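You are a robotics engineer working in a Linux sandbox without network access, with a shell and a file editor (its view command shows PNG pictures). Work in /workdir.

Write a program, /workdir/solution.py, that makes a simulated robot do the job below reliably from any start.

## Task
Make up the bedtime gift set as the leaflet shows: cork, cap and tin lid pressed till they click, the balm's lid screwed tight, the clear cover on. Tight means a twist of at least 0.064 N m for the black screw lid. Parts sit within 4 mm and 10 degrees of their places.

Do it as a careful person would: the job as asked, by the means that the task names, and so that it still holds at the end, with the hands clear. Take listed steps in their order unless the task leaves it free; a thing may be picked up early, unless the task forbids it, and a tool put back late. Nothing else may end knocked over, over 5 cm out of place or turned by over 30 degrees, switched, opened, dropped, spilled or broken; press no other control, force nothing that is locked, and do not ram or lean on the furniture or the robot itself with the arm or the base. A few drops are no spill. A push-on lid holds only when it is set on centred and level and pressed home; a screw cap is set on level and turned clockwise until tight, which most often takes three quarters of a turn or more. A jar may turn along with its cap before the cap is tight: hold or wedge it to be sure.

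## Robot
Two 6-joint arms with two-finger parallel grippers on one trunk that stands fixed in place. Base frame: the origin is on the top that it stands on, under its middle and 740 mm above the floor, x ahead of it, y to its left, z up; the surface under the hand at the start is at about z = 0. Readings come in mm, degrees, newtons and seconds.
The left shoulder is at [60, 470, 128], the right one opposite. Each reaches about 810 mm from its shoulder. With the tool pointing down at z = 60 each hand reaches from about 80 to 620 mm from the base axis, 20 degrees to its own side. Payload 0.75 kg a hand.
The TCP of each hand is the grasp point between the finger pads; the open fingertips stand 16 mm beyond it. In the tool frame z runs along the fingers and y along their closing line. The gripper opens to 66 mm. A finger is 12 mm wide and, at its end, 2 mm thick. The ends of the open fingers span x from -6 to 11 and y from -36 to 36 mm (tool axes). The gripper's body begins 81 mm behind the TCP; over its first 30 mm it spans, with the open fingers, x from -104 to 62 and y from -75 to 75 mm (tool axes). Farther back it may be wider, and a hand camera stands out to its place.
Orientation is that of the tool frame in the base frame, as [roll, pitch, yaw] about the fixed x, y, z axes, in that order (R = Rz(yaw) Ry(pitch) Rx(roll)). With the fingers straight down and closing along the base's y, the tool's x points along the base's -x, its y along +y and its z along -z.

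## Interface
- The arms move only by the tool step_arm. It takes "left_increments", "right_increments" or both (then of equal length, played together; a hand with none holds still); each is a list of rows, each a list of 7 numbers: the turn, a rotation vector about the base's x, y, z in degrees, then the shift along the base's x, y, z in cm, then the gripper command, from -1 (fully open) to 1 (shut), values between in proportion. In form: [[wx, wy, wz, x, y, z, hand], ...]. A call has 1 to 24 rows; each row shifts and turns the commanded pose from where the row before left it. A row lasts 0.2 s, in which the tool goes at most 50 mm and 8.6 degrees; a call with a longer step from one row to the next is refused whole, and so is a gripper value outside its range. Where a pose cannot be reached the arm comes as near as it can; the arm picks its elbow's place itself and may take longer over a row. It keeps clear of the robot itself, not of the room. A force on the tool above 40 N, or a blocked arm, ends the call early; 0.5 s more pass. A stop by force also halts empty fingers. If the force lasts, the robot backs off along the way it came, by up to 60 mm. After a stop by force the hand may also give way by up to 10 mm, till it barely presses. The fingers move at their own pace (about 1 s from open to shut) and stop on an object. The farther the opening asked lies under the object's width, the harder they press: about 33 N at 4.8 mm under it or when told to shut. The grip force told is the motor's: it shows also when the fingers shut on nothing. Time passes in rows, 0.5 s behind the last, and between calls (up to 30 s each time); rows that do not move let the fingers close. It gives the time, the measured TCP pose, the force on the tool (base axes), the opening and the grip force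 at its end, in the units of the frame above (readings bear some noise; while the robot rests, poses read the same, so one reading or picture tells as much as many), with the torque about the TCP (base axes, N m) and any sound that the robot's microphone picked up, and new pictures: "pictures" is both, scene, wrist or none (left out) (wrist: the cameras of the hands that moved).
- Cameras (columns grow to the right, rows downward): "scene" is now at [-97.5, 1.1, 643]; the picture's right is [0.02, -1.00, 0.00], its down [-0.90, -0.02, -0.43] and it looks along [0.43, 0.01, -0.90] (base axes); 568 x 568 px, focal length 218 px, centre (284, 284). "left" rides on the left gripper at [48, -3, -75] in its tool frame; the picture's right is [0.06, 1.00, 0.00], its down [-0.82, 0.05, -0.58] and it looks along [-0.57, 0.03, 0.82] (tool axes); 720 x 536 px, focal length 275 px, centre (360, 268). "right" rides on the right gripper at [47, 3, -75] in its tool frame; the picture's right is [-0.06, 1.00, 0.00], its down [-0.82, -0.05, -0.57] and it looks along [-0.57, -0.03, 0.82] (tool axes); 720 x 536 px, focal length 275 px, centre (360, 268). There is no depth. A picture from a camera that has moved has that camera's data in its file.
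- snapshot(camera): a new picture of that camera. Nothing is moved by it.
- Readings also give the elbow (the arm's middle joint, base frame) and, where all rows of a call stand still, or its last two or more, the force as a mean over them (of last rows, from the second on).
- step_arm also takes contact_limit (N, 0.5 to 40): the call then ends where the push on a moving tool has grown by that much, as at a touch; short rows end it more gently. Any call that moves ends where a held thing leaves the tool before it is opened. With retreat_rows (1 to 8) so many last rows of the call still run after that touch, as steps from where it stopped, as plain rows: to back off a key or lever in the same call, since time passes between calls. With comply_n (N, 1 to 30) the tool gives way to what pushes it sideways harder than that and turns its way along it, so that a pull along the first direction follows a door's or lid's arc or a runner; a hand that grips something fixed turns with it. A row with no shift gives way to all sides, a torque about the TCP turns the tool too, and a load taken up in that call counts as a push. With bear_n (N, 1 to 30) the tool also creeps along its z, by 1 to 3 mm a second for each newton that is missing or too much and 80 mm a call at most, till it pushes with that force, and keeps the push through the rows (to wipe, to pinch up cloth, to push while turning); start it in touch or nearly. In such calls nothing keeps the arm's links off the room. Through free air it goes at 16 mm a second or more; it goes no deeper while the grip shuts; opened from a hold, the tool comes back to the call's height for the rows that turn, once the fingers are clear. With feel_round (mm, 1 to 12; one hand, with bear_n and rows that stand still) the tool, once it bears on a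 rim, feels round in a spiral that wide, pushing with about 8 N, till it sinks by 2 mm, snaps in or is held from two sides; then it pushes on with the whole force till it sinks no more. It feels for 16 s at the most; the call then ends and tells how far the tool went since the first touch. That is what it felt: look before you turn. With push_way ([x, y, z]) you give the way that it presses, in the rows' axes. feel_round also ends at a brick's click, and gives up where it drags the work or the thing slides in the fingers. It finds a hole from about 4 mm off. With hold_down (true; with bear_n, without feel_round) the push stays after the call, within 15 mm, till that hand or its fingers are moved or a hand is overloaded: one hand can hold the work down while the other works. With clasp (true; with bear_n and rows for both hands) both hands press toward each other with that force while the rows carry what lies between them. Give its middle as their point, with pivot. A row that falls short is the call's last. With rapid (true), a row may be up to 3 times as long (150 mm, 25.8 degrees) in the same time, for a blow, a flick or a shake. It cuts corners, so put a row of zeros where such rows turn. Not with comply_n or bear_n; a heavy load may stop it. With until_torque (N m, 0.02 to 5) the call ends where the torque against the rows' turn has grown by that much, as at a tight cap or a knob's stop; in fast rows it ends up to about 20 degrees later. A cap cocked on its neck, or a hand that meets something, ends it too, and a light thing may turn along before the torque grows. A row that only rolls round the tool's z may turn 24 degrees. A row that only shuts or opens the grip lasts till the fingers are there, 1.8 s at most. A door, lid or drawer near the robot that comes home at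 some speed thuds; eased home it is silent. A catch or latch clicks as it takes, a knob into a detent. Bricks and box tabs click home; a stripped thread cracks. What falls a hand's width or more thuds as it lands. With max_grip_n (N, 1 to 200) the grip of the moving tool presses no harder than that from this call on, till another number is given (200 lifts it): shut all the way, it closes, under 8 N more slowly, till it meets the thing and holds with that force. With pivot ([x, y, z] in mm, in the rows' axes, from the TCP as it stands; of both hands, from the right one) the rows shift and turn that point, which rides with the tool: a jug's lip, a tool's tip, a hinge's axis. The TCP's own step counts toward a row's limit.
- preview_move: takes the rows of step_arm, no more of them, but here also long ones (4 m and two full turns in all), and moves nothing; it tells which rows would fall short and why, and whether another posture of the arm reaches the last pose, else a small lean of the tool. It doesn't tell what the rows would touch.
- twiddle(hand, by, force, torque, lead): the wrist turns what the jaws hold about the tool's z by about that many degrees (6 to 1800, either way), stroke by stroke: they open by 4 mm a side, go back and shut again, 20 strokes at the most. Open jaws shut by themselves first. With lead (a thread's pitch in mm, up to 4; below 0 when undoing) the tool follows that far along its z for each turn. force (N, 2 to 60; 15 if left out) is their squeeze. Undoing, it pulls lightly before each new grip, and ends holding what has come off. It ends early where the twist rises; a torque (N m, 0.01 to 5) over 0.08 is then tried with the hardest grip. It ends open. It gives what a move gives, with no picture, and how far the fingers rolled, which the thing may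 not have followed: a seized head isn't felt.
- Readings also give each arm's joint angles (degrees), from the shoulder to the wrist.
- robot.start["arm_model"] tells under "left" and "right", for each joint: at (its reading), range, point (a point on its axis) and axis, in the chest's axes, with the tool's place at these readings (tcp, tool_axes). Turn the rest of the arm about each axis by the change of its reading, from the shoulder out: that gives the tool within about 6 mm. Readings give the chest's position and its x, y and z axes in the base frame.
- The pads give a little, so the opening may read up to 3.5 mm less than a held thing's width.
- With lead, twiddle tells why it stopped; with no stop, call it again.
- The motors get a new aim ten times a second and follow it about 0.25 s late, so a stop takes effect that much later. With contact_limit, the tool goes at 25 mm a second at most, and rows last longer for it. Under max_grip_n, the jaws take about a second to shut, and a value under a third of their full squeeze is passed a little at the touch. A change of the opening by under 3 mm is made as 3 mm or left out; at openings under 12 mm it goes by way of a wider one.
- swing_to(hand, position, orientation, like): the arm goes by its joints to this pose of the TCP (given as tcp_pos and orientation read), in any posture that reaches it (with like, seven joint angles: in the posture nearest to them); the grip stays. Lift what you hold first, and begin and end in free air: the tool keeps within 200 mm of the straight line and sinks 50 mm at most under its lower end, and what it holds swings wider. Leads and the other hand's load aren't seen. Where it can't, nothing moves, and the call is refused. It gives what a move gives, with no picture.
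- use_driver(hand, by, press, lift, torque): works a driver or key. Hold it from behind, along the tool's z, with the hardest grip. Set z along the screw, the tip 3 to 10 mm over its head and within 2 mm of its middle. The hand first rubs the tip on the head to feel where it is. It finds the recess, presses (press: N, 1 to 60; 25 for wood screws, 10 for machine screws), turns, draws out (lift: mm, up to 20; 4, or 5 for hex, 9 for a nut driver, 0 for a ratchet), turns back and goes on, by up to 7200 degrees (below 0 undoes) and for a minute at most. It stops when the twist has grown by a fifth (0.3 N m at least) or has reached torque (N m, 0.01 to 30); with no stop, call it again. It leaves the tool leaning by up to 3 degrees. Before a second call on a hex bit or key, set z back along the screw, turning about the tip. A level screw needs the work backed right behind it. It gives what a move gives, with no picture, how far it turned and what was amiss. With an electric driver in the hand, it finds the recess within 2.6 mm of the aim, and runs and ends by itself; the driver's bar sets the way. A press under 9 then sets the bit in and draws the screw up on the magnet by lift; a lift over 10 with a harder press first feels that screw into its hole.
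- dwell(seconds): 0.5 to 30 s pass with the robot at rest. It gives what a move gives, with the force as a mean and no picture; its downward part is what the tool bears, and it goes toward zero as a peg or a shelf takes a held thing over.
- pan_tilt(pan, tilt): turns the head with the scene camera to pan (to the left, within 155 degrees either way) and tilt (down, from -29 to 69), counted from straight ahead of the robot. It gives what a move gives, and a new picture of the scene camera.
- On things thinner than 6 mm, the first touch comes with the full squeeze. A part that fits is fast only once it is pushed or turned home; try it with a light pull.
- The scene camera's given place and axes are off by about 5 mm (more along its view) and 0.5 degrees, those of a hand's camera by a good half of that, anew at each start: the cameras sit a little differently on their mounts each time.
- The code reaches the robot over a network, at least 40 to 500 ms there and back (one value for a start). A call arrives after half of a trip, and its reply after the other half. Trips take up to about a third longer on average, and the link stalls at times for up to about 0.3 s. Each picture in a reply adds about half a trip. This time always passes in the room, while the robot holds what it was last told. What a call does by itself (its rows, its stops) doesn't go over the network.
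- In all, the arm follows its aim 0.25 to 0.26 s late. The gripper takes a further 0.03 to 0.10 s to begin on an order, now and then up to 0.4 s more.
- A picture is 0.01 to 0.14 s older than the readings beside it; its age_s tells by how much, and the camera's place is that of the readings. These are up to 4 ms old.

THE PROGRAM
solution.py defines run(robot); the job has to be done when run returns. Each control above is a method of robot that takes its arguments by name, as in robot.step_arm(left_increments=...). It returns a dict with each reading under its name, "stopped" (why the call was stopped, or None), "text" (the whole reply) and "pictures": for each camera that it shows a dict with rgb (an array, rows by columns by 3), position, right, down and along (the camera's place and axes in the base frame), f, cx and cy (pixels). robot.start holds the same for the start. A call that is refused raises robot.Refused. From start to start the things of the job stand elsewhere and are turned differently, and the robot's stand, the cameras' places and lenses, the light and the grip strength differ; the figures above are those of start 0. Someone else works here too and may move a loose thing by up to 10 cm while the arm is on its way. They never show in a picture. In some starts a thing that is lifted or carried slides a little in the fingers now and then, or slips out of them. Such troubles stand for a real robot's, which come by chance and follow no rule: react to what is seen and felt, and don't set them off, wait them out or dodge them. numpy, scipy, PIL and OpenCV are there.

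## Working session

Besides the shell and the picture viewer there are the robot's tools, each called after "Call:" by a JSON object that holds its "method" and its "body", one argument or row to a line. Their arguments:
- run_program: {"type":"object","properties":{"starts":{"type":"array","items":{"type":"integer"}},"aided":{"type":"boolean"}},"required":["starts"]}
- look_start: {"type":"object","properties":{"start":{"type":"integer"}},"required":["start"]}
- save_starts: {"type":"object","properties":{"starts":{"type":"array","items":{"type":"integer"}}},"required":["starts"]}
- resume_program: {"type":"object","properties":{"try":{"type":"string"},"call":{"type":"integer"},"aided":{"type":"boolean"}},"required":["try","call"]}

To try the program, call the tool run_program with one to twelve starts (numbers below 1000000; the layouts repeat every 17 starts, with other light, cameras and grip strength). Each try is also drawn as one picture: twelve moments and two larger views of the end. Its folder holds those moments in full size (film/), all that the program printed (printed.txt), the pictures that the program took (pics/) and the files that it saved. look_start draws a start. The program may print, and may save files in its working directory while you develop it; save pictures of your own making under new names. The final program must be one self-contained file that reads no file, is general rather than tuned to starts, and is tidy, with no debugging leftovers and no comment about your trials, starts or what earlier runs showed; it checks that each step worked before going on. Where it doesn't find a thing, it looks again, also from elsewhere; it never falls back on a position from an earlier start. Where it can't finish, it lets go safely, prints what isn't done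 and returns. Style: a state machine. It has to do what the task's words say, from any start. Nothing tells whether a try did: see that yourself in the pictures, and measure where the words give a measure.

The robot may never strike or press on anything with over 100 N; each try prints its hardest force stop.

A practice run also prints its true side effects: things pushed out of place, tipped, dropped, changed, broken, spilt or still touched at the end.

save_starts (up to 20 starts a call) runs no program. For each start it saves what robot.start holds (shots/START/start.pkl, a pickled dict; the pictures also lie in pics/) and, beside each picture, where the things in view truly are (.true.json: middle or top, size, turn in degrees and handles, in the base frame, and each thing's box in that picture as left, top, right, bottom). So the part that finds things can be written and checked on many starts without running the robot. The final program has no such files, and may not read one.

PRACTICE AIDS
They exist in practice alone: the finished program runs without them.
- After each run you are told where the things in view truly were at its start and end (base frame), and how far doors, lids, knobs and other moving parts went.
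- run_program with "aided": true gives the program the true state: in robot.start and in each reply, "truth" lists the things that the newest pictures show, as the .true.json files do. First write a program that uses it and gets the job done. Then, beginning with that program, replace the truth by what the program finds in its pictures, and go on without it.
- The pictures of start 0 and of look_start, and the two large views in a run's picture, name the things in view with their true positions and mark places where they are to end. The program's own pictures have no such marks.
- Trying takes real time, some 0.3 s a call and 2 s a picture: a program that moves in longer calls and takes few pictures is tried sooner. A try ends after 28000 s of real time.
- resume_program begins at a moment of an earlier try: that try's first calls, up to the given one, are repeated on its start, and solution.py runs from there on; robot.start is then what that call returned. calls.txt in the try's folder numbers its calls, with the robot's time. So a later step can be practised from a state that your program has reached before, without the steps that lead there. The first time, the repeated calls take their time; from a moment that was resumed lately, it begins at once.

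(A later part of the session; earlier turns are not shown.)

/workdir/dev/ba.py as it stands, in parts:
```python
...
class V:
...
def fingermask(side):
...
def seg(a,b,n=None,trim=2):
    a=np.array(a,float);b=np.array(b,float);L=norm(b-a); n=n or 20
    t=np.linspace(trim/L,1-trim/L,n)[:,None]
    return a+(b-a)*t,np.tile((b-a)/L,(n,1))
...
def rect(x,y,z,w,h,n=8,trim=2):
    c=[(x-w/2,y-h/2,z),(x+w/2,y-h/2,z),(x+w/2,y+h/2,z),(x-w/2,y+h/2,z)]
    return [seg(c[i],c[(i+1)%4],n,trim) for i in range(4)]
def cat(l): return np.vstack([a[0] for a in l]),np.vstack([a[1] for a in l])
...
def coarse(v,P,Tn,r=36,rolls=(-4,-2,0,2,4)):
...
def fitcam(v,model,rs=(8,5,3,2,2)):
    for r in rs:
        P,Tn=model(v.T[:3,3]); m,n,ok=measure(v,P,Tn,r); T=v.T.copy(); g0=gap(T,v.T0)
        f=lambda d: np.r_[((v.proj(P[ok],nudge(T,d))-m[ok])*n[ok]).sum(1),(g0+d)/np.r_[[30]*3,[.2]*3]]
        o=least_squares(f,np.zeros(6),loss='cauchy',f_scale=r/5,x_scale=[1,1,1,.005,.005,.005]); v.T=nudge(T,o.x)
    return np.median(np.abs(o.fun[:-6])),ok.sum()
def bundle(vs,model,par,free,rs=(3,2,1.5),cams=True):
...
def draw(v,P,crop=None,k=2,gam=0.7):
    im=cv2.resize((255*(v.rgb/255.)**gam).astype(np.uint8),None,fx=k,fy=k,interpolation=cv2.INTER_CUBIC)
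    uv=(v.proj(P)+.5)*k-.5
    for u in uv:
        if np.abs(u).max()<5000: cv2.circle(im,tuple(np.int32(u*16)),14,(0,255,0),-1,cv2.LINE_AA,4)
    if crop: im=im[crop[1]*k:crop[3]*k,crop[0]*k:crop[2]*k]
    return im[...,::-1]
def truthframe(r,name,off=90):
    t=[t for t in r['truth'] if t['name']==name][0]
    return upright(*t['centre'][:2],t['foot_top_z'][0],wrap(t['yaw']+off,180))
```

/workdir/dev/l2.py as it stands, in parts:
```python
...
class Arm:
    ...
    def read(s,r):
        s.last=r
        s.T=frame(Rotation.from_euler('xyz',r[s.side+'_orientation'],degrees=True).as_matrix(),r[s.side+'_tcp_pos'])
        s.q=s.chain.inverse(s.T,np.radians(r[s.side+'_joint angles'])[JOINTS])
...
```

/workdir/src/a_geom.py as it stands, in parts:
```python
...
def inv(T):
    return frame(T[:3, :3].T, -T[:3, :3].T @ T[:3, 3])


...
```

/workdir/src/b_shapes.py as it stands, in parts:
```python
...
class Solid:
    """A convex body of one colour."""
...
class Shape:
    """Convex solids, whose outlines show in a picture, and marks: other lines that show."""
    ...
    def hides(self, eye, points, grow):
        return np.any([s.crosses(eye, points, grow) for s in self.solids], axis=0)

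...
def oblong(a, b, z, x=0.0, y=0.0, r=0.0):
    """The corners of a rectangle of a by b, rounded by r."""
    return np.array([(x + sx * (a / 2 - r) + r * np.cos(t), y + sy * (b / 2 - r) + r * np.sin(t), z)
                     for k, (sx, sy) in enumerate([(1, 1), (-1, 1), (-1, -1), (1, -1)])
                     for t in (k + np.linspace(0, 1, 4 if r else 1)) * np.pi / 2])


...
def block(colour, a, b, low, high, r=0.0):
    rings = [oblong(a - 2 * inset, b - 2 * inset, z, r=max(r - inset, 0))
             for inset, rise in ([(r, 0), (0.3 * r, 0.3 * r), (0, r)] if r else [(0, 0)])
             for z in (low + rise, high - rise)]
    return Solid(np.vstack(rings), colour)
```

```bash
cd /workdir; cat dev/lib2.py; cat dev/ba.py; cat dev/mont.py; cat dev/ba_goods.py | head -120
```

```text
import pickle
JOINTS=[0,1,3,4,5,6]
class Chain:
    def __init__(self, start, side):
        m = start["arm_model"][side]
        chest = np.array(start["chest position"], float)
        self.at = np.radians(m["at"])[JOINTS]
        self.limits = np.radians(m["range"])[JOINTS]
        self.points = np.array(m["point"])[JOINTS] + chest
        axes = np.array(m["axis"])[JOINTS]
        self.axes = axes / np.linalg.norm(axes, axis=1)[:, None]
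        self.tool = frame(rot(rotvec(np.array(m["tool_axes"]).T)), m["tcp"] + chest)
    def forward(self, q):
        T, axes, points = np.eye(4), [], []
        for a, p, d in zip(self.axes, self.points, q - self.at):
            axes.append(T[:3, :3] @ a)
            points.append(apply(T, p))
            R = rot(a * d)
            T = T @ frame(R, p - R @ p)
        T = T @ self.tool
        axes = np.array(axes)
        return T, np.vstack([np.cross(axes, T[:3, 3] - np.array(points)).T, axes.T])
    def inverse(self, goal, q):
        q = q.copy()
        for _ in range(40):
            T, J = self.forward(q)
            d = np.linalg.lstsq(J, gap(goal, T), rcond=1e-7)[0]
            size = np.abs(d).max()
            q += d * min(1.0, 0.25 / max(size, 1e-9))
            if size < 1e-6:
                break
        return q
class Arm:
    def __init__(s,robot,side):
        s.robot=robot; s.side=side; s.chain=Chain(robot.start,side); s.g=-1.
        s.read(robot.start); s.cmd=s.T.copy(); s.qc=s.q.copy()
        w=np.radians([.2,1.3,.65,.25,.3,.22]); s.lag={1:w.copy(),-1:-w}
        s.hist=[]
    def read(s,r):
        s.last=r
        s.T=frame(Rotation.from_euler('xyz',r[s.side+'_orientation'],degrees=True).as_matrix(),r[s.side+'_tcp_pos'])
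        s.q=s.chain.inverse(s.T,np.radians(r[s.side+'_joint angles'])[JOINTS])
    def go(s,goal,speed=30,hold=1,g=None,**kw):
        if g is not None: s.g=g
        d=gap(goal,s.T); n=max(1,int(np.ceil(max(norm(d[:3])/speed,np.degrees(norm(d[3:]))/5))))
        q=s.q.copy(); q0=q.copy(); qd=q.copy(); qc=s.qc.copy(); rows=[]; way=np.zeros(6); run=np.zeros(6)
        for i in range(1,n+1):
            qd=s.chain.inverse(nudge(s.T,d*i/n),qd)
            for j in range(6):
                if abs(qd[j]-q[j])>np.radians(0.04):
                    w=1 if qd[j]>q[j] else -1
                    run[j]=abs(qd[j]-q[j])+(run[j] if w==way[j] else 0)
                    way[j]=w; qc[j]=qd[j]+s.lag[w][j]; q[j]=qd[j]
            T=s.chain.forward(qc)[0]; e=gap(T,s.cmd); s.cmd=T
            k=int(np.ceil(max(norm(e[:3])/48,np.degrees(norm(e[3:]))/8.4,1e-3)))
            rows+=[[*map(float,np.degrees(e[3:])/k),*map(float,e[:3]/10/k),s.g]]*k
        rows+=[[0,0,0,0,0,0,s.g]]*hold
        s.qc=qc
        while rows:
            k=dict(kw)
            if len(rows)>24: k.pop('pictures',None)
            s.read(s.robot.step_arm(**{s.side+'_increments':rows[:24]},**k)); rows=rows[24:]
        lag=s.qc-s.q
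        for j in range(6):
            if way[j]:
                w=int(way[j]); old=s.lag[w][j]
                s.lag[w][j]+=0.6*(lag[j]-old)
        s.hist.append((goal,s.T,q0,qd,s.q.copy(),s.qc.copy(),way,run))
        return s.last
    def reach(s,goal,tol=0.6,**kw):
        for i in range(4):
            s.go(goal,**kw)
            if norm(gap(goal,s.T)[:3])<tol: break
"""dev bundle adjustment: free camera poses + named shape params"""
import sys; sys.path.insert(0,'dev')
from l2 import *
from scipy.optimize import least_squares
np.set_printoptions(precision=2,suppress=True,linewidth=200,sign=' ')
class V:
    def __init__(s,p):
        s.rgb=p['rgb']; s.img=cv2.GaussianBlur(p['rgb'].astype(np.float32),(0,0),0.6)
        s.T0=frame(rot(rotvec(np.array([p['right'],p['down'],p['along']]).T)),p['position']); s.T=s.T0.copy()
        s.f=p['f']; s.c=np.array([p['cx'],p['cy']])-0.5; s.mask=None
    def proj(s,P,T=None):
        T=s.T if T is None else T
        X=(P-T[:3,3])@T[:3,:3]
        return s.f*X[:,:2]/np.maximum(X[:,2:],1)+s.c
def fingermask(side):
    m=np.zeros((536,720),np.uint8)
    if side=='left':
        a=[(0,240),(120,240),(262,194),(274,226),(200,450),(150,536),(0,536)]; b=[(720,266),(580,262),(444,204),(430,236),(490,440),(540,536),(720,536)]
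    elif side=='right':
        a=[(0,275),(130,272),(270,210),(284,242),(215,450),(160,536),(0,536)]; b=[(720,250),(590,250),(444,202),(433,234),(505,440),(550,536),(720,536)]
    else: return m
    for q in (a,b): cv2.fillPoly(m,[np.int32(q)],1)
    return m
def seg(a,b,n=None,trim=2):
    a=np.array(a,float);b=np.array(b,float);L=norm(b-a); n=n or 20
    t=np.linspace(trim/L,1-trim/L,n)[:,None]
    return a+(b-a)*t,np.tile((b-a)/L,(n,1))
def circ(x,y,z,r,n=32,a0=0,a1=2*np.pi):
    a=a0+(np.arange(n)+.5)/n*(a1-a0)
    return np.c_[x+r*np.cos(a),y+r*np.sin(a),np.full(n,z)],np.c_[-np.sin(a),np.cos(a),0*a]
def rect(x,y,z,w,h,n=8,trim=2):
    c=[(x-w/2,y-h/2,z),(x+w/2,y-h/2,z),(x+w/2,y+h/2,z),(x-w/2,y+h/2,z)]
    return [seg(c[i],c[(i+1)%4],n,trim) for i in range(4)]
def cat(l): return np.vstack([a[0] for a in l]),np.vstack([a[1] for a in l])
def profile(v,uv,n,r,step=0.5):
    s=np.arange(-r-1,r+1.01,step); t=np.c_[-n[:,1],n[:,0]]
    c=0
    for k in (-1.5,0,1.5):
        q=(uv[:,None]+t[:,None]*k+n[:,None]*s[None,:,None]).astype(np.float32)
        c=c+cv2.remap(v.img,q[...,0],q[...,1],cv2.INTER_CUBIC,borderMode=cv2.BORDER_REPLICATE)/3
    d=np.linalg.norm(c[:,2:]-c[:,:-2],axis=2)
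    return s[1:-1],d,c[:,1:-1]
def normals(v,P,Tn):
    uv=v.proj(P); t=v.proj(P+Tn*0.1)-uv; t/=np.linalg.norm(t,axis=1)[:,None]+1e-9
    ok=(uv[:,0]>4)&(uv[:,0]<v.img.shape[1]-5)&(uv[:,1]>4)&(uv[:,1]<v.img.shape[0]-5)
    if v.mask is not None:
        i=np.clip(uv,0,np.array(v.mask.shape[::-1])-1).astype(int); ok&=v.mask[i[:,1],i[:,0]]==0
    return uv,np.c_[t[:,1],-t[:,0]],ok
def measure(v,P,Tn,r,thr=2.0):
    uv,n,ok=normals(v,P,Tn)
    s,d,c=profile(v,uv,n,r)
    pk=np.zeros_like(d,bool); pk[:,1:-1]=(d[:,1:-1]>=d[:,:-2])&(d[:,1:-1]>d[:,2:])
    sc=np.sqrt(d)*pk*np.exp(-0.5*(s/(r*0.8))**2); k=np.clip(sc.argmax(1),1,len(s)-2); i=np.arange(len(k))
    a,b,cc=d[i,k-1],d[i,k],d[i,k+1]
    off=s[k]+0.5*np.clip(0.5*(a-cc)/(a-2*b+cc-1e-9),-.5,.5)
    ok&=(sc.max(1)>0)&(b>thr)
    return uv+n*off[:,None],n,ok
def coarse(v,P,Tn,r=36,rolls=(-4,-2,0,2,4)):
    g=np.log(cv2.GaussianBlur(v.img,(0,0),1.5)+10); gx=cv2.Sobel(g,-1,1,0)/8; gy=cv2.Sobel(g,-1,0,1)/8
    if v.mask is not None: gx[v.mask>0]=0; gy[v.mask>0]=0
    best=(-1,None); T0=v.T.copy()
    for roll in rolls:
      for dz in (-8,0,8):
        v.T=T0@turn('z',roll)@shift(0,0,dz); uv,n,ok=normals(v,P,Tn); uv=uv[ok]; n=n[ok]
        o=np.arange(-r,r+1,2); O=np.stack(np.meshgrid(o,o),-1).reshape(-1,2)
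        q=(uv[:,None]+O[None]).astype(np.float32)
        e=cv2.remap(gx,q[...,0],q[...,1],1)*n[:,0,None,None]+cv2.remap(gy,q[...,0],q[...,1],1)*n[:,1,None,None]
        sc=np.minimum(np.linalg.norm(e,axis=2),0.15).sum(0); k=sc.argmax()
        if sc[k]>best[0]:
            m=uv.mean(0); a=np.r_[(m-v.c)/v.f,1]; b=np.r_[(m+O[k]-v.c)/v.f,1]
            best=(sc[k],v.T@frame(rot(np.cross(b/norm(b),a/norm(a)))))
    v.T=best[1]
def fitcam(v,model,rs=(8,5,3,2,2)):
    for r in rs:
        P,Tn=model(v.T[:3,3]); m,n,ok=measure(v,P,Tn,r); T=v.T.copy(); g0=gap(T,v.T0)
        f=lambda d: np.r_[((v.proj(P[ok],nudge(T,d))-m[ok])*n[ok]).sum(1),(g0+d)/np.r_[[30]*3,[.2]*3]]
        o=least_squares(f,np.zeros(6),loss='cauchy',f_scale=r/5,x_scale=[1,1,1,.005,.005,.005]); v.T=nudge(T,o.x)
    return np.median(np.abs(o.fun[:-6])),ok.sum()
def bundle(vs,model,par,free,rs=(3,2,1.5),cams=True):
    for r in rs:
        obs=[measure(v,*model(v.T[:3,3],par),r) for v in vs]
        for it in range(4):
            nf=len(free); H=np.zeros((nf+6*len(vs),)*2); g=np.zeros(len(H)); tot=[]
            for i,(v,(m,n,ok)) in enumerate(zip(vs,obs)):
                res=lambda P,T: ((v.proj(P[ok],T)-m[ok])*n[ok]).sum(1)
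                P=model(v.T[:3,3],par)[0]; e=res(P,v.T); J=np.zeros((len(e),len(H)))
                for k,name in enumerate(free): J[:,k]=(res(model(v.T[:3,3],{**par,name:par[name]+.01})[0],v.T)-e)/.01
                if cams:
                  for k in range(6): h=1e-2 if k<3 else 1e-4; J[:,nf+6*i+k]=(res(P,nudge(v.T,np.eye(6)[k]*h))-e)/h
                w=1/(1+(e/(r/5))**2); H+=J.T@(J*w[:,None]); g+=J.T@(w*e); tot.append(e)
            d=-np.linalg.solve(H+np.eye(len(H))*1e-2,g)
            for k,name in enumerate(free): par[name]+=d[k]
            for i,v in enumerate(vs): v.T=nudge(v.T,d[nf+6*i:nf+6*i+6])
    print('median res',np.median(np.abs(np.concatenate(tot))))
    print({k:round(float(par[k]),2) for k in free})
def draw(v,P,crop=None,k=2,gam=0.7):
    im=cv2.resize((255*(v.rgb/255.)**gam).astype(np.uint8),None,fx=k,fy=k,interpolation=cv2.INTER_CUBIC)
    uv=(v.proj(P)+.5)*k-.5
    for u in uv:
        if np.abs(u).max()<5000: cv2.circle(im,tuple(np.int32(u*16)),14,(0,255,0),-1,cv2.LINE_AA,4)
    if crop: im=im[crop[1]*k:crop[3]*k,crop[0]*k:crop[2]*k]
    return im[...,::-1]
def truthframe(r,name,off=90):
    t=[t for t in r['truth'] if t['name']==name][0]
    return upright(*t['centre'][:2],t['foot_top_z'][0],wrap(t['yaw']+off,180))
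import sys,numpy as np
from PIL import Image,ImageDraw
# usage: mont.py out cols crop(l,t,r,b|-) scale gamma files...
out,cols,crop,sc,gam=sys.argv[1:6]; cols=int(cols); sc=float(sc); gam=float(gam)
ims=[]
for f in sys.argv[6:]:
    im=Image.open(f).convert('RGB')
    if crop!='-': im=im.crop(tuple(map(int,crop.split(','))))
    im=im.resize((int(im.width*sc),int(im.height*sc)),Image.LANCZOS)
    if gam!=1: im=Image.fromarray((255*(np.array(im)/255.)**gam).astype(np.uint8))
    ImageDraw.Draw(im).text((3,3),f.split('/')[-1],fill=(0,255,255))
    ims.append(im)
w=max(i.width for i in ims);h=max(i.height for i in ims)
W=Image.new('RGB',(w*cols,h*((len(ims)+cols-1)//cols)))
for i,im in enumerate(ims): W.paste(im,((i%cols)*w,(i//cols)*h))
W.save(out)
from ba import *
from scipy.spatial import cKDTree
exec(open('../src/b_shapes.py').read(),globals()); from scipy.spatial import ConvexHull
DEF={
'bath salts jar':(lambda p:Shape([lathe('w',(p.r-p.c,0),(p.r,p.c),(p.r,p.z1),(p.n,p.z2)),lathe('w',(p.n,p.z2),(p.n,p.h))],[loop(circle(p.m,p.h))]),dict(r=21,c=1,z1=54,z2=57,n=18.5,h=64,m=14.5)),
'pillow mist bottle':(lambda p:Shape([lathe('b',(p.r-p.c,0),(p.r,p.c),(p.r,p.z1),(p.r2,p.z2)),lathe('g',(p.n,p.z2),(p.n,p.z3)),lathe('w',(p.m,p.z3),(p.m,p.h))]),dict(r=16,c=1,z1=68,r2=13,z2=72,n=9.5,z3=82,m=6,h=90)),
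'travel candle tin':(lambda p:Shape([lathe('c',(p.r-p.c,0),(p.r,p.c),(p.r,p.z1)),lathe('c',(p.n,p.z1),(p.n,p.h))],[loop(circle(p.m,p.h))]),dict(r=25,c=1,z1=41,n=23.5,h=48,m=22)),
'purple roll-on oil':(lambda p:Shape([lathe('c',(p.r-p.c,0),(p.r,p.c),(p.r,46),(p.n,p.h-p.d),(p.n-p.d,p.h))]),dict(r=11,c=1,n=10.7,d=1,h=70)),
'green roll-on oil':(lambda p:Shape([lathe('c',(p.r-p.c,0),(p.r,p.c),(p.r,46),(p.n,p.h-p.d),(p.n-p.d,p.h))]),dict(r=11,c=1,n=10.7,d=1,h=70)),
'square balm jar':(lambda p:Shape([block('y',p.a,p.a,0,p.z1,p.c),lathe('y',(p.n,p.z1),(p.n,p.h))],[loop(circle(p.m,p.h))]),dict(a=36,z1=37,c=2,n=14.5,h=45,m=12)),
'teal tea caddy':(lambda p:Shape([block('t',p.a,p.b,0,p.z1+2,p.c),block('s',p.a2,p.b2,p.z1,p.h,p.c)]),dict(a=40,b=28,z1=51,c=2,a2=40.3,b2=28.3,h=60)),
'cork stopper':(lambda p:Shape([lathe('k',(p.n,0),(p.n2,p.z1)),lathe('k',(p.r,p.z1),(p.r,p.h-p.d),(p.r-p.d,p.h))]),dict(n=14,n2=14,z1=9,r=18,h=20.5,d=1)),
'white spray cap':(lambda p:Shape([lathe('w',(p.r,0),(p.n,p.h-p.d),(p.n-p.d,p.h))]),dict(r=12.5,n=12.5,h=25,d=1)),
'copper tin lid':(lambda p:Shape([lathe('w',(p.r,0),(p.r,p.h-p.d),(p.r-p.d,p.h))]),dict(r=26,h=12,d=1)),
'black screw lid':(lambda p:Shape([lathe('w',(p.r,0),(p.r,p.h))],[loop(circle(p.m,p.h))]),dict(r=17,h=13,m=16.8)),
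}
from types import SimpleNamespace as NS
def mk(n,p=None): return DEF[n][0](NS(**(p or DEF[n][1])))
def wedges(v,n,step=3/275,sh=None,T=None,occl=True):
    T=v.poses[n] if T is None else T; sh=sh or SH[n]
    P,W=sh.edges(apply(inv(T),v.T[:3,3]),step); P=apply(T,P); W=W@T[:3,:3].T; ok=np.ones(len(P),bool)
    if occl:
        for m in v.poses:
            if m!=n: I=inv(v.poses[m]); ok&=~SH[m].hides(apply(I,v.T[:3,3]),apply(I,P),1.)
    return P[ok],W[ok]
def allw(v): return cat([wedges(v,n) for n in v.poses])
def icp(v,n,m,nn,sh,T):
    P,W=wedges(v,n,0.7/275,sh,T,False); uv,N,_=normals(v,P,W); i=cKDTree(uv).query(m)[1]
    return ((uv[i]-m)*N[i]).sum(1)*np.sign((N[i]*nn).sum(1))
SH={n:mk(n) for n in DEF}
if __name__=='__main__':
    vs=[];PO={}
    for s,f in ((0,'006_start0'),(2,'006_start2'),(0,'004_start0')):
        log=pickle.load(open(f'runs/{f}/log.pkl','rb'))
        rs=[r for sd,t,r,l in log[0] if t=='goods'] if f[2]=='6' else [r for sd,r in log if sd=='right'][:7]
        PO.setdefault(s,{n:truthframe(pickle.load(open(f'runs/006_start{s}/log.pkl','rb'))[0][33][2],n) for n in DEF})
        for r in rs:
            v=V(r['pictures']['right']); v.mask=fingermask('right'); v.poses=PO[s]; v.s=s
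            coarse(v,*allw(v),r=30,rolls=(-3,0,3)); fitcam(v,lambda e:allw(v),(6,4,3)); vs.append(v)
    for r in (4,3,2.5,2,2):
        for n in DEF:
            p=DEF[n][1]; keys=list(p); obs=[]
            for v in vs:
                P,W=wedges(v,n)
                if len(P): m,nn,ok=measure(v,P,W,r); obs.append((v,m[ok],nn[ok]))
            obs=[o for o in obs if len(o[1])>10]
            def res(d):
                sh=mk(n,{k:p[k]+d[i] for i,k in enumerate(keys)}); g=d[len(keys):]
                return np.concatenate([icp(v,n,m,nn,sh,nudge(v.poses[n],np.r_[g[(v.s>0)*3:][:2],0,0,0,g[(v.s>0)*3+2]/30])) for v,m,nn in obs])
            K=len(keys)+6; e=res(np.zeros(K)); J=np.array([np.clip((res(np.eye(K)[k]*.1)-e)/.1,-5,5) for k in range(K)]).T
            d=np.zeros(K); lam=np.diag([300 if k=='h' else 3 for k in keys]+[3]*6)
            for it in range(6): w=1/(1+((e+J@d)/(r/5))**2); d=-np.linalg.solve(J.T@(J*w[:,None])+lam,J.T@(w*e))
            for i,k in enumerate(keys): p[k]=round(float(max(.15,p[k]+d[i])),2)
            g=d[len(keys):]
            for s in PO: PO[s][n]=nudge(PO[s][n],np.r_[g[(s>0)*3:][:2],0,0,0,g[(s>0)*3+2]/30])
            SH[n]=mk(n)
            if r==2: print(n,p,round(np.median(np.abs(e)),2))
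        for v in vs: fitcam(v,lambda e:allw(v),(r,))
    pickle.dump(({n:DEF[n][1] for n in DEF},vs),open('tmp/goods.pkl','wb'))
    cv2.imwrite('tmp/a.png',np.vstack([draw(v,allw(v)[0],c,3,.8) for v,c in ((vs[-1],(150,10,620,230)),(vs[17],(150,0,620,230)))]))
```

View /workdir/start0/pics/000_scene.png

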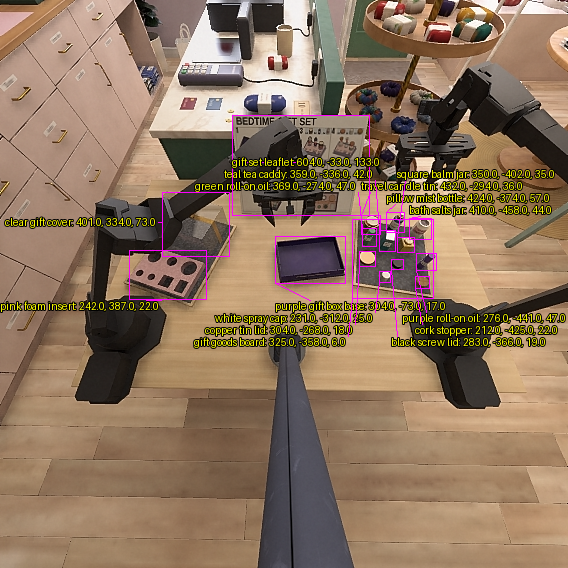

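```bash
cd /workdir/dev; cat l2.py | head -40; cat ba_foam.py; cat > an10.py <<'E'
from ba import *
for s in (0,2):
    log=pickle.load(open(f'runs/006_start{s}/log.pkl','rb'))[0]
    for i,(sd,t,r,l) in enumerate(log):
        if t in('cover','box'): print(s,i,sd,t,np.round(l[sd+'_tcp_pos']),np.round(l[sd+'_orientation']))
    for t in log[0][2]['truth']: 
        if 'cover' in t['name'] or 'box' in t['name']: print(t)
log=pickle.load(open(f'runs/004_start0/log.pkl','rb'))
for i,(sd,r) in enumerate(log): print(i,sd,list(r['pictures']),np.round(r.get(sd+'_tcp_pos',0)),np.round(r.get(sd+'_orientation',0)))
E
python an10.py; ls ../runs/006_start0/pics | head -70 | tr '\n' ' '; cat ../shots/0/pics/*scene*.true.json | head -60
```

```text
import numpy as np
import cv2
from scipy.spatial.transform import Rotation


# ---------------------------------------------------------------- geometry

def rot(w):
    """Rotation matrix of a rotation vector (radians)."""
    return cv2.Rodrigues(np.asarray(w, float))[0]


def rotvec(R):
    return Rotation.from_matrix(R).as_rotvec()


def frame(R=None, p=(0, 0, 0)):
    T = np.eye(4)
    if R is not None:
        T[:3, :3] = R
    T[:3, 3] = p
    return T


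def inv(T):
    return frame(T[:3, :3].T, -T[:3, :3].T @ T[:3, 3])


def shift(x, y, z):
    return frame(None, (x, y, z))


def turn(axis, degrees):
    return frame(rot(np.eye(3)["xyz".index(axis)] * np.radians(degrees)))


def apply(T, points):
    return np.asarray(points, float) @ T[:3, :3].T + T[:3, 3]


from ba import *
par=dict(w=128,h=198,sx=30,sy=63,sr=22,mx=33,my=-2,mr=17,cx=28,cy=-67,cr=26,px=-37,py=76,pr=12,gx=-37,gy=32,gr=12,bx=-36,by=-21,bw=38,bh=38,tx=-35,ty=-75,tw=42,th=30)
def foam(eye,p=par):
    l=rect(0,0,20,p['w'],p['h'],24)+[circ(p[k+'x'],p[k+'y'],20,p[k+'r']) for k in 'smcpg']
    for k in 'bt': l+=rect(p[k+'x'],p[k+'y'],20,p[k+'w'],p[k+'h'])
    return cat(l)
vs=[]
for s in (0,2):
    log=pickle.load(open(f'runs/006_start{s}/log.pkl','rb'))[0]
    F=truthframe(log[0][2],'pink foam insert')
    for side,tag,r,last in log[:14]:
        v=V(r['pictures'][side]); v.mask=fingermask(side); v.T0=inv(F)@v.T0; v.T=v.T0.copy(); v.F=F; v.last=last
        coarse(v,*foam(0)); fitcam(v,foam); vs.append(v)
free=[k for k in par if k not in 'wh']
bundle(vs,foam,par,free)
for v in vs: fitcam(v,foam)
bundle(vs,foam,par,free)
out=[]
for v in vs:
    e=fitcam(v,foam,(2,1.5)); A=v.F@v.T; B=v.F@v.T0
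    tcp=np.array(v.last['left_tcp_pos']); g=gap(A,B)
    print(f'{e[0]:.2f} {e[1]:3d} cam',g[:3],np.degrees(g[3:]),'tcp',apply(A@inv(B),tcp)-tcp,np.round(v.last['left_joint angles'])[JOINTS].astype(int))
    out.append((A,B,v.last))
pickle.dump(out,open('tmp/foamcams.pkl','wb'))
cv2.imwrite('tmp/a.png',draw(vs[11],foam(0)[0],(0,0,720,330)))
0 14 left cover [ 422.  329.  240.] [-180.    0.  162.]
0 15 left cover [ 401.  335.  170.] [-180.   -0.  162.]
0 16 left cover [ 383.  340.  190.] [180. -25. 162.]
0 17 left cover [ 408.  354.  242.] [-180.    0. -108.]
0 18 left cover [ 403.  338.  173.] [-179.    1. -108.]
0 19 left cover [ 402.  335.  171.] [-180.    0.   72.]
0 20 left cover [ 401.  335.  239.] [180.  -0. 162.]
0 21 left box [307. -21. 204.] [-177.    1. -172.]
0 22 left box [278. -33. 149.] [-178.  -17. -175.]
0 23 left box [299. -31. 123.] [178.  -4. 143.]
0 24 left box [280. -38. 146.] [-179.   -3.   99.]
0 25 left box [299. -11. 142.] [-179.   26.  100.]
0 26 left box [ 288.   58.  104.] [ 180.   25.   99.]
0 27 left box [ 229.   18.  105.] [ 178.   26.  122.]
0 45 right box [334. -68. 213.] [-180.   -0. -172.]
0 46 right box [294. -75. 159.] [ 180.  -20. -172.]
0 47 right box [333. -69. 161.] [ 180.   -0. -172.]
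0 48 right box [322. -48. 170.] [ 180.    0. -127.]
0 49 right box [304. -46. 192.] [180.  -1. -83.]
0 50 right box [304. -73. 159.] [-180.  -20.  -82.]
0 51 right box [328. -92. 171.] [-180.    0.  143.]
0 52 right box [236. -82. 131.] [-180.   25. -172.]
0 53 right box [334. -68. 216.] [-180.    0. -172.]
{'name': 'purple gift box base', 'centre': [304.0, -73.0, 17.0], 'size': [218.0, 148.0, 34.0], 'yaw': -82.0, 'tilt': 0, 'foot_top_z': [0.0, 34.0]}
{'name': 'clear gift cover', 'centre': [401.0, 334.0, 73.0], 'size': [214.0, 144.0, 121.0], 'yaw': -108.0, 'tilt': 0, 'foot_top_z': [12.0, 133.0]}
2 14 left cover [ 423.  236.  239.] [-180.    0.  180.]
2 15 left cover [ 403.  236.  170.] [-180.    0.  180.]
2 16 left cover [ 383.  236.  189.] [ 180.  -25. -180.]
2 17 left cover [ 403.  256.  240.] [-180.    0.  -90.]
2 18 left cover [ 404.  235.  169.] [180.   0. -90.]
2 19 left cover [ 401.  249.  179.] [176.  -2. -35.]
2 20 left cover [ 402.  240.  244.] [ 179.   -0. -179.]
2 21 left box [ 299.    3.  196.] [180.  -7. 159.]
2 22 left box [ 255.   74.  247.] [173. -16. 139.]
2 23 left box [ 135.  367.  180.] [-177.   -9.  123.]
2 24 left box [ 128.  545.  182.] [-166.   22.   77.]
2 25 left box [ 56.  29.  80.] [-179.   32.   68.]
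2 26 left box [  87.  165.   28.] [ 158.   35.  108.]
2 27 left box [-61. 303. 137.] [-44.  77. -92.]
2 45 right box [321. -65. 220.] [-180.    0.  174.]
2 46 right box [281. -63. 160.] [180. -20. 174.]
2 47 right box [320. -66. 158.] [-180.   -0.  174.]
2 48 right box [315. -42. 170.] [ 180.    0. -141.]
2 49 right box [294. -32. 202.] [-180.    0.  -96.]
2 50 right box [292. -63. 160.] [179. -19. -96.]
2 51 right box [310. -87. 169.] [ 180.    2.  130.]
2 52 right box [222. -55. 130.] [-180.   26.  174.]
2 53 right box [321. -65. 221.] [ 180.    0.  174.]
{'name': 'purple gift box base', 'centre': [291.0, -63.0, 17.0], 'size': [218.0, 148.0, 34.0], 'yaw': -96.0, 'tilt': 0, 'foot_top_z': [0.0, 34.0]}
{'name': 'clear gift cover', 'centre': [403.0, 236.0, 73.0], 'size': [214.0, 144.0, 121.0], 'yaw': -90.0, 'tilt': 0, 'foot_top_z': [12.0, 133.0]}
0 left ['left'] [ 330.  332.  261.] [-180.   -0. -180.]
1 left ['left'] [ 280.  391.  123.] [-180.    1. -180.]
2 left ['left'] [ 269.  390.   69.] [-180.    0.  162.]
3 left ['left'] [ 301.  350.  200.] [ 180.    0.  162.]
4 left ['left'] [ 401.  334.  181.] [-180.   -0.  162.]
5 left ['left'] [ 402.  333.  178.] [ 179.    0. -108.]
6 left ['left'] [ 290.  371.  180.] [-180.   30.  162.]
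7 left ['left'] [ 289.  369.  140.] [ 180.   50.  162.]
8 right ['right'] [ 370. -358.  220.] [ 180.    0. -180.]
9 right ['right'] [ 441. -401.  139.] [ 180.    0.  180.]
10 right ['right'] [ 440. -310.  140.] [-180.   -0. -180.]
11 right ['right'] [ 300. -400.  120.] [ 180.    0.  180.]
12 right ['right'] [ 300. -298.  120.] [ 180.    0. -180.]
13 right ['right'] [ 270. -369.  110.] [-180.   40.  180.]
14 right ['right'] [ 321. -369.  131.] [ 180.   40.  180.]
15 right ['right'] [340. -73. 158.] [-180.   -0.  180.]
16 right ['right'] [ 350. -130.   70.] [ 180.    0. -180.]
17 right ['right'] [ 220. -150.   78.] [ 179.   30.  179.]
000_left.json 000_left.png 000_right.json 000_right.png 000_scene.json 000_scene.png 008_left.json 008_left.png 014_left.json 014_left.png 018_left.json 018_left.png 024_left.json 024_left.png 030_left.json 030_left.png 034_left.json 034_left.png 037_left.json 037_left.png 042_left.json 042_left.png 047_left.json 047_left.png 052_left.json 052_left.png 058_left.json 058_left.png 064_left.json 064_left.png 069_left.json 069_left.png 075_left.json 075_left.png 081_left.json 081_left.png 086_left.json 086_left.png 090_left.json 090_left.png 096_left.json 096_left.png 102_left.json 102_left.png 110_left.json 110_left.png 115_left.json 115_left.png 121_left.json 121_left.png 127_left.json 127_left.png 133_left.json 133_left.png 139_left.json 139_left.png 144_left.json 144_left.png 150_left.json 150_left.png 156_left.json 156_left.png 159_right.json 159_right.png 162_right.json 162_right.png 164_right.json 164_right.png 166_right.json 166_right.png {"time_s": 0.0, "things": [{"name": "purple gift box base", "centre": [304.0, -73.0, 17.0], "size": [218.0, 148.0, 34.0], "yaw": -82.0, "tilt": 0, "foot_top_z": [0.0, 34.0], "box": [275, 236, 345, 283]},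 {"name": "pink foam insert", "centre": [242.0, 387.0, 22.0], "size": [198.0, 128.0, 20.0], "yaw": -108.0, "tilt": 0, "foot_top_z": [12.0, 32.0], "box": [129, 250, 206, 299]}, {"name": "bath salts jar", "centre": [410.0, -458.0, 44.0], "size": [42.0, 42.0, 64.0], "yaw": -99.0, "tilt": 0, "foot_top_z": [12.0, 76.0], "box": [409, 218, 431, 239]}, {"name": "pillow mist bottle", "centre": [424.0, -374.0, 57.0], "size": [32.0, 32.0, 90.0], "yaw": -99.0, "tilt": 0, "foot_top_z": [12.0, 102.0], "box": [386, 212, 404, 232]}, {"name": "travel candle tin", "centre": [432.0, -294.0, 36.0], "size": [50.0, 50.0, 48.0], "yaw": -99.0, "tilt": 0, "foot_top_z": [12.0, 60.0], "box": [361, 215, 380, 234]}, {"name": "purple roll-on oil", "centre": [276.0, -441.0, 47.0], "size": [22.0, 22.0, 70.0], "yaw": -99.0, "tilt": 0, "foot_top_z": [12.0, 82.0], "box": [416, 253, 436, 270]}, {"name": "green roll-on oil", "centre": [369.0, -274.0, 47.0], "size": [22.0, 22.0, 70.0], "yaw": -99.0, "tilt": 0, "foot_top_z": [12.0, 82.0], "box": [362, 228, 376, 246]}, {"name": "square balm jar", "centre": [350.0, -402.0, 35.0], "size": [36.0, 36.0, 45.0], "yaw": -91.0, "tilt": 0, "foot_top_z": [12.0, 57.0], "box": [397, 237, 414, 252]}, {"name": "teal tea caddy", "centre": [359.0, -336.0, 42.0], "size": [28.0, 40.0, 60.0], "yaw": -105.0, "tilt": 0, "foot_top_z": [12.0, 72.0], "box": [379, 230, 395, 251]}, {"name": "clear gift cover", "centre": [401.0, 334.0, 73.0], "size": [214.0, 144.0, 121.0], "yaw": -108.0, "tilt": 0, "foot_top_z": [12.0, 133.0], "box": [162, 192, 229, 256]}, {"name": "cork stopper", "centre": [212.0, -425.0, 22.0], "size": [36.0, 36.0, 20.0], "yaw": 81.0, "tilt": 0, "foot_top_z": [12.0, 33.0], "box": [415, 276, 429, 288]}, {"name": "white spray cap", "centre": [231.0, -312.0, 25.0], "size":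 [25.0, 25.0, 25.0], "yaw": 81.0, "tilt": 0, "foot_top_z": [12.0, 37.0], "box": [379, 271, 390, 282]}, {"name": "copper tin lid", "centre": [304.0, -268.0, 18.0], "size": [52.0, 52.0, 12.0], "yaw": 81.0, "tilt": 0, "foot_top_z": [12.0, 24.0], "box": [359, 251, 375, 266]}, {"name": "black screw lid", "centre": [283.0, -366.0, 19.0], "size": [34.0, 34.0, 13.0], "yaw": 81.0, "tilt": 0, "foot_top_z": [12.0, 25.0], "box": [391, 259, 403, 269]}, {"name": "gift goods board", "centre": [325.0, -358.0, 6.0], "size": [250.0, 280.0, 12.0], "yaw": -99.0, "tilt": 0, "foot_top_z": [0.0, 12.0], "box": [352, 219, 433, 298]}, {"name": "gift set leaflet", "centre": [604.0, -33.0, 133.0], "size": [420.0, 193.0, 265.0], "yaw": -90.0, "tilt": 0, "foot_top_z": [0.0, 265.0], "box": [232, 115, 369, 215]}]}
```

```bash
cd /workdir/dev; cat > an11.py <<'E'
from ba import *
log=pickle.load(open(f'runs/006_start0/log.pkl','rb'))[0]
l4=pickle.load(open(f'runs/004_start0/log.pkl','rb'))
g=lambda a,gam=.8:(255*(a/255.)**gam).astype(np.uint8)[:400,:,::-1]
ims=[g(log[i][2]['pictures']['left']['rgb']) for i in (14,16,17,18)]+[g(l4[i][1]['pictures']['left']['rgb']) for i in (6,7)]
cv2.imwrite('tmp/a.png',np.vstack([np.hstack(ims[i:i+2]) for i in (0,2,4)]))
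ims=[g(log[i][2]['pictures'][log[i][0]]['rgb'],.6) for i in (46,49,52,26)]+[g(l4[i][1]['pictures']['right']['rgb'],.6) for i in (16,17)]
cv2.imwrite('tmp/b.png',np.vstack([np.hstack(ims[i:i+2]) for i in (0,2,4)]))
E
python an11.py
```

```text
(no output)
```

View /workdir/tmp/a.png

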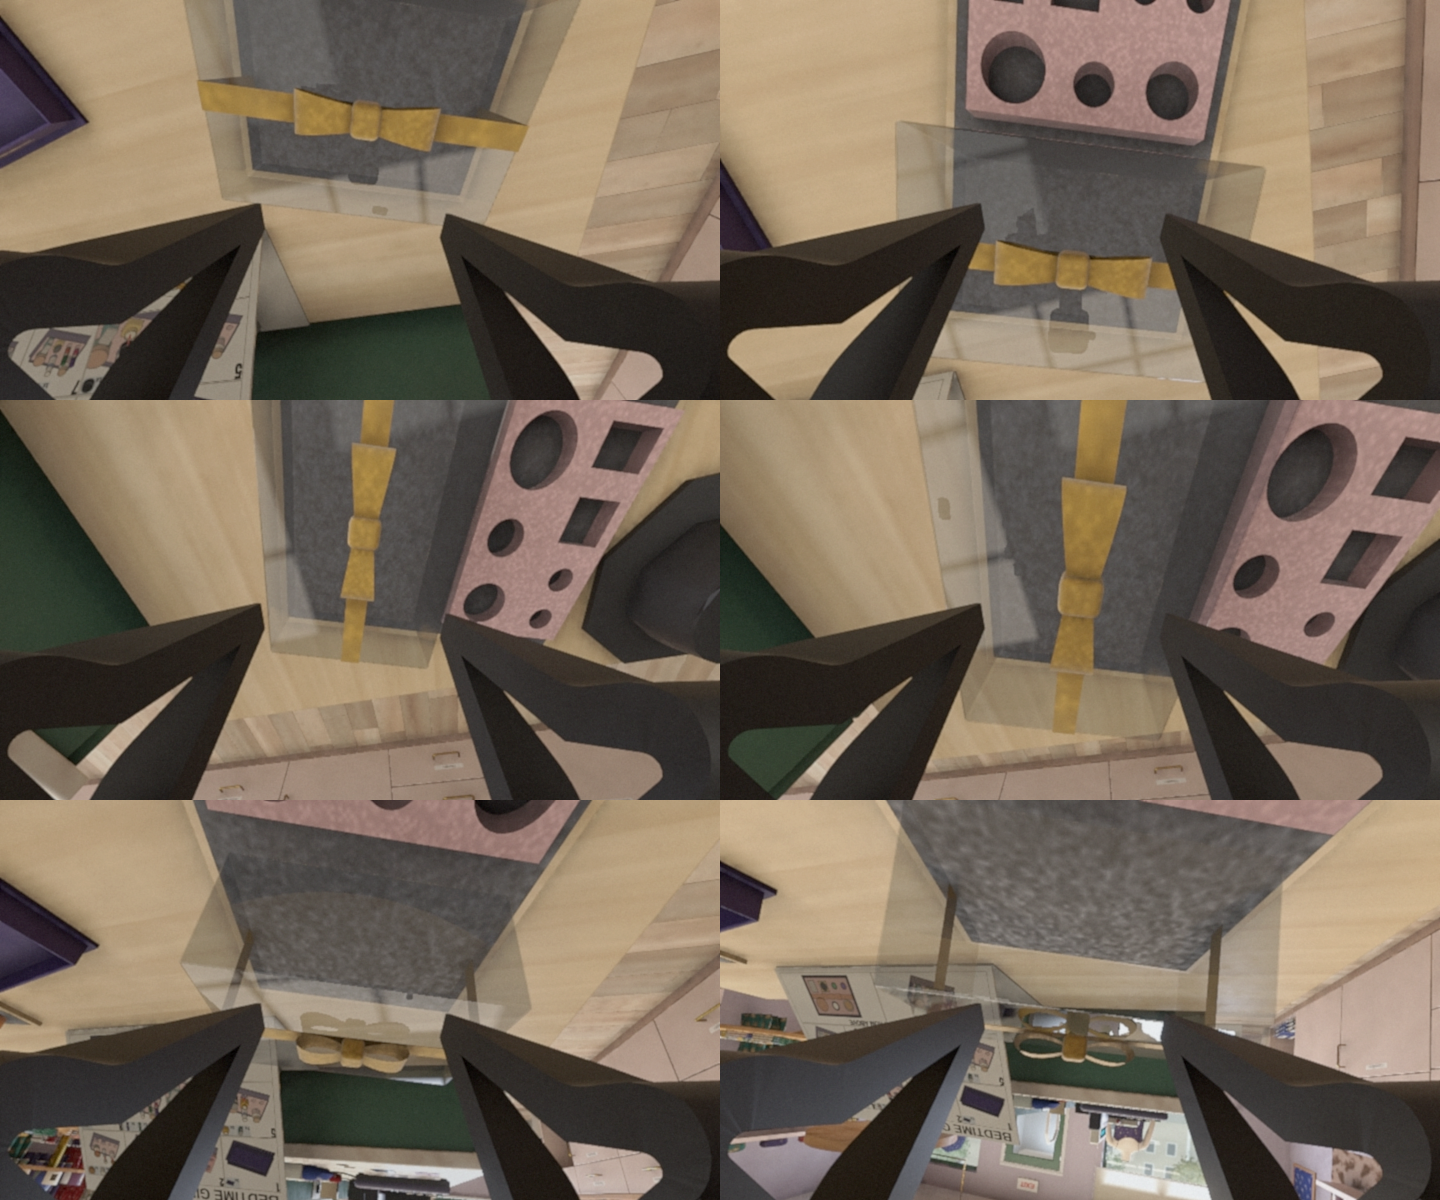

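View /workdir/tmp/b.png

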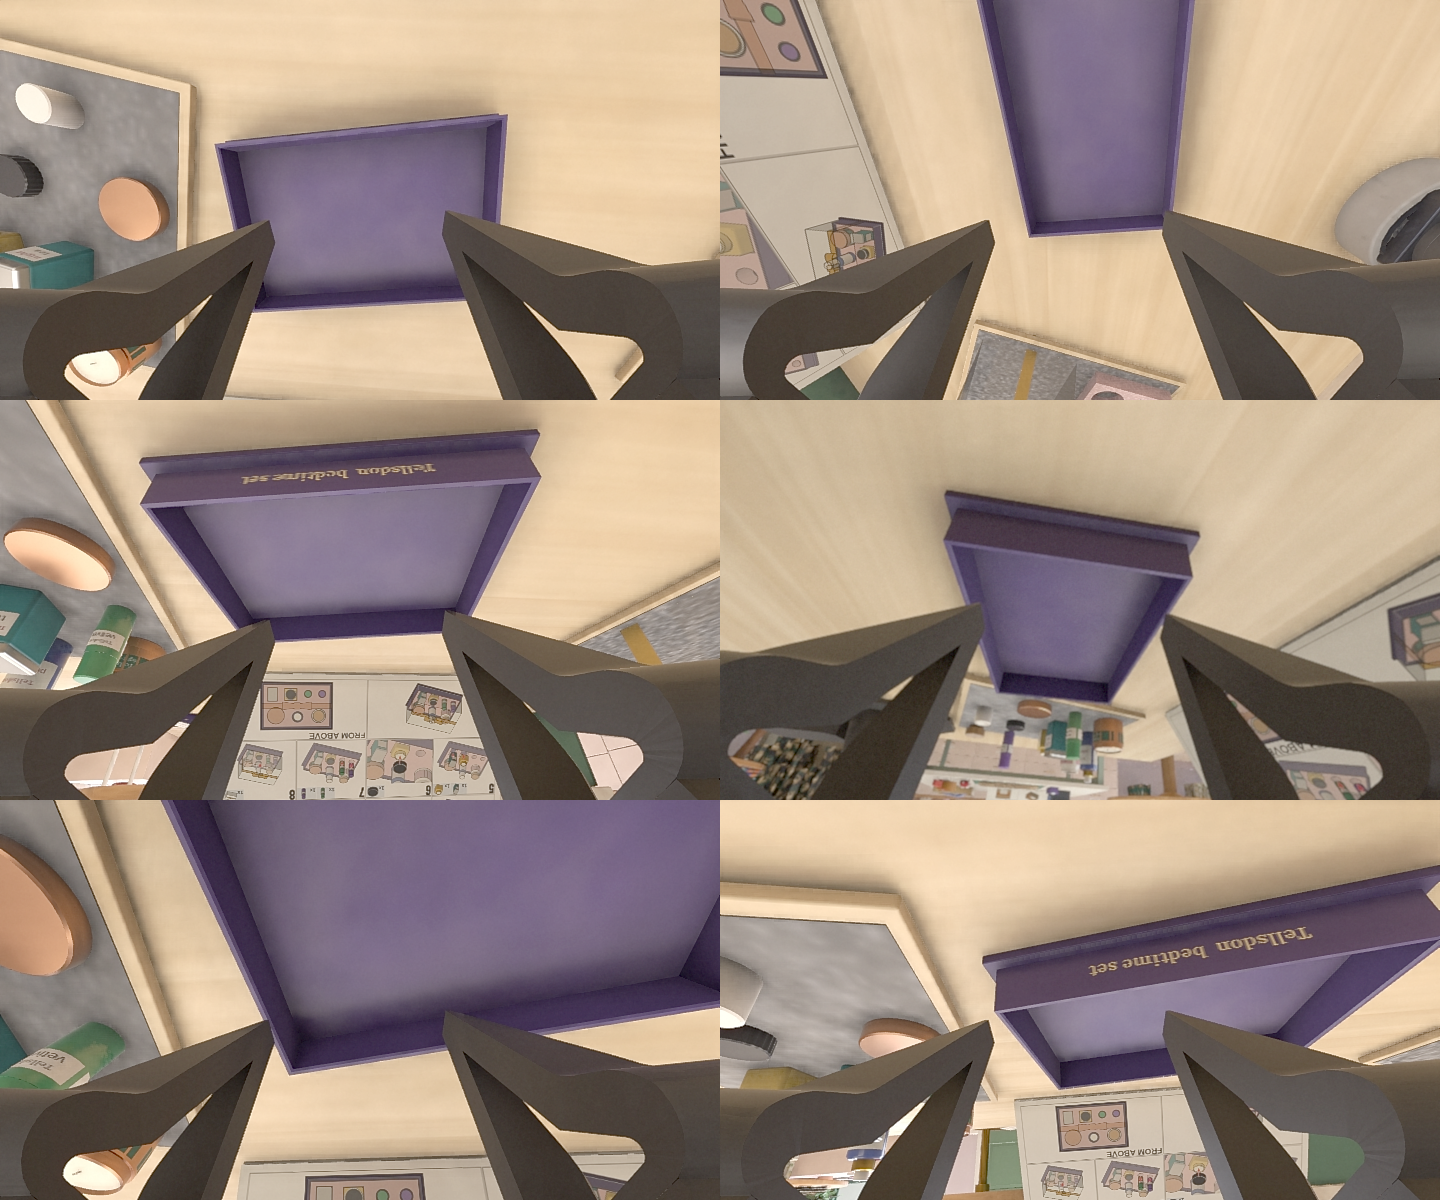

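```bash
cd /workdir/dev; cat > ba_box.py <<'E'
from ba import *
exec(open('../src/b_shapes.py').read(),globals()); from scipy.spatial import ConvexHull
par=dict(a=148,b=218,t=6,oa=137,ob=207,ia=132,ib=202,h=34,f=6)
def lines(p):
    return cat(rect(0,0,0,p['a'],p['b'],16)+rect(0,0,p['t'],p['a'],p['b'],16)+rect(0,0,p['h'],p['oa'],p['ob'],24)+rect(0,0,p['h'],p['ia'],p['ib'],24)+rect(0,0,p['f'],p['ia'],p['ib'],16)+rect(0,0,p['t'],p['oa'],p['ob'],16)
      +[seg((sx*p['oa']/2,sy*p['ob']/2,p['t']),(sx*p['oa']/2,sy*p['ob']/2,p['h']),6) for sx in(1,-1) for sy in (1,-1)]
      +[seg((sx*p['ia']/2,sy*p['ib']/2,p['t']),(sx*p['ia']/2,sy*p['ib']/2,p['h']),6) for sx in(1,-1) for sy in (1,-1)])
def shape(p):
    s=[block(0,p['a'],p['b'],0,p['t'])]
    for k in (1,-1):
        s.append(Solid(np.vstack([oblong((p['oa']-p['ia'])/2,p['ob'],z,x=k*(p['oa']+p['ia'])/4) for z in (0,p['h'])])))
        s.append(Solid(np.vstack([oblong(p['oa'],(p['ob']-p['ib'])/2,z,y=k*(p['ob']+p['ib'])/4) for z in (0,p['h'])])))
    return Shape(s)
P0=dict(par)
def box(eye,p=par):
    P,W=lines(p); ok=~SH.hides(eye,lines(P0)[0],-0.15)
    return P[ok],W[ok]
SH=shape(par)
vs=[]
l4=pickle.load(open(f'runs/004_start0/log.pkl','rb'))
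for s in (0,2):
    log=pickle.load(open(f'runs/006_start{s}/log.pkl','rb'))[0]
    F=truthframe(log[0][2],'purple gift box base')
    L=[(side,r) for i,(side,tag,r,last) in enumerate(log) if tag=='box' and (s==0 or side=='right')]+(l4[15:18] if s==0 else [])
    for side,r in L:
        v=V(r['pictures'][side]); v.mask=fingermask(side); v.T0=inv(F)@v.T0; v.T=v.T0.copy(); v.F=F
        coarse(v,*box(v.T[:3,3])); fitcam(v,box,(5,3,2)); vs.append(v)
free=[k for k in par if k not in ('a','b')]
for it in range(3):
    E={id(v):v.T[:3,3].copy() for v in vs}
    bundle(vs,box,par,free,(2,1.5)); P0=dict(par); SH=shape(par)
    print([round(fitcam(v,box,(2,1.5))[0],2) for v in vs])
cv2.imwrite('tmp/a.png',np.vstack([draw(vs[i],box(vs[i].T[:3,3])[0],c,3,.55) for i,c in ((14,(120,20,560,250)),(17,(150,90,590,320)))]))
E
python ba_box.py
```

```text
Traceback (most recent call last):
  File "/workdir/dev/ba_box.py", line 31, in <module>
    bundle(vs,box,par,free,(2,1.5)); P0=dict(par); SH=shape(par)
    ~~~~~~^^^^^^^^^^^^^^^^^^^^^^^^^
  File "/workdir/dev/ba.py", line 86, in bundle
    P=model(v.T[:3,3],par)[0]; e=res(P,v.T); J=np.zeros((len(e),len(H)))
                                 ~~~^^^^^^^
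  File "/workdir/dev/ba.py", line 85, in <lambda>
    res=lambda P,T: ((v.proj(P[ok],T)-m[ok])*n[ok]).sum(1)
                             ~^^^^
IndexError: boolean index did not match indexed array along axis 0; size of axis is 298 but size of corresponding boolean axis is 313
```

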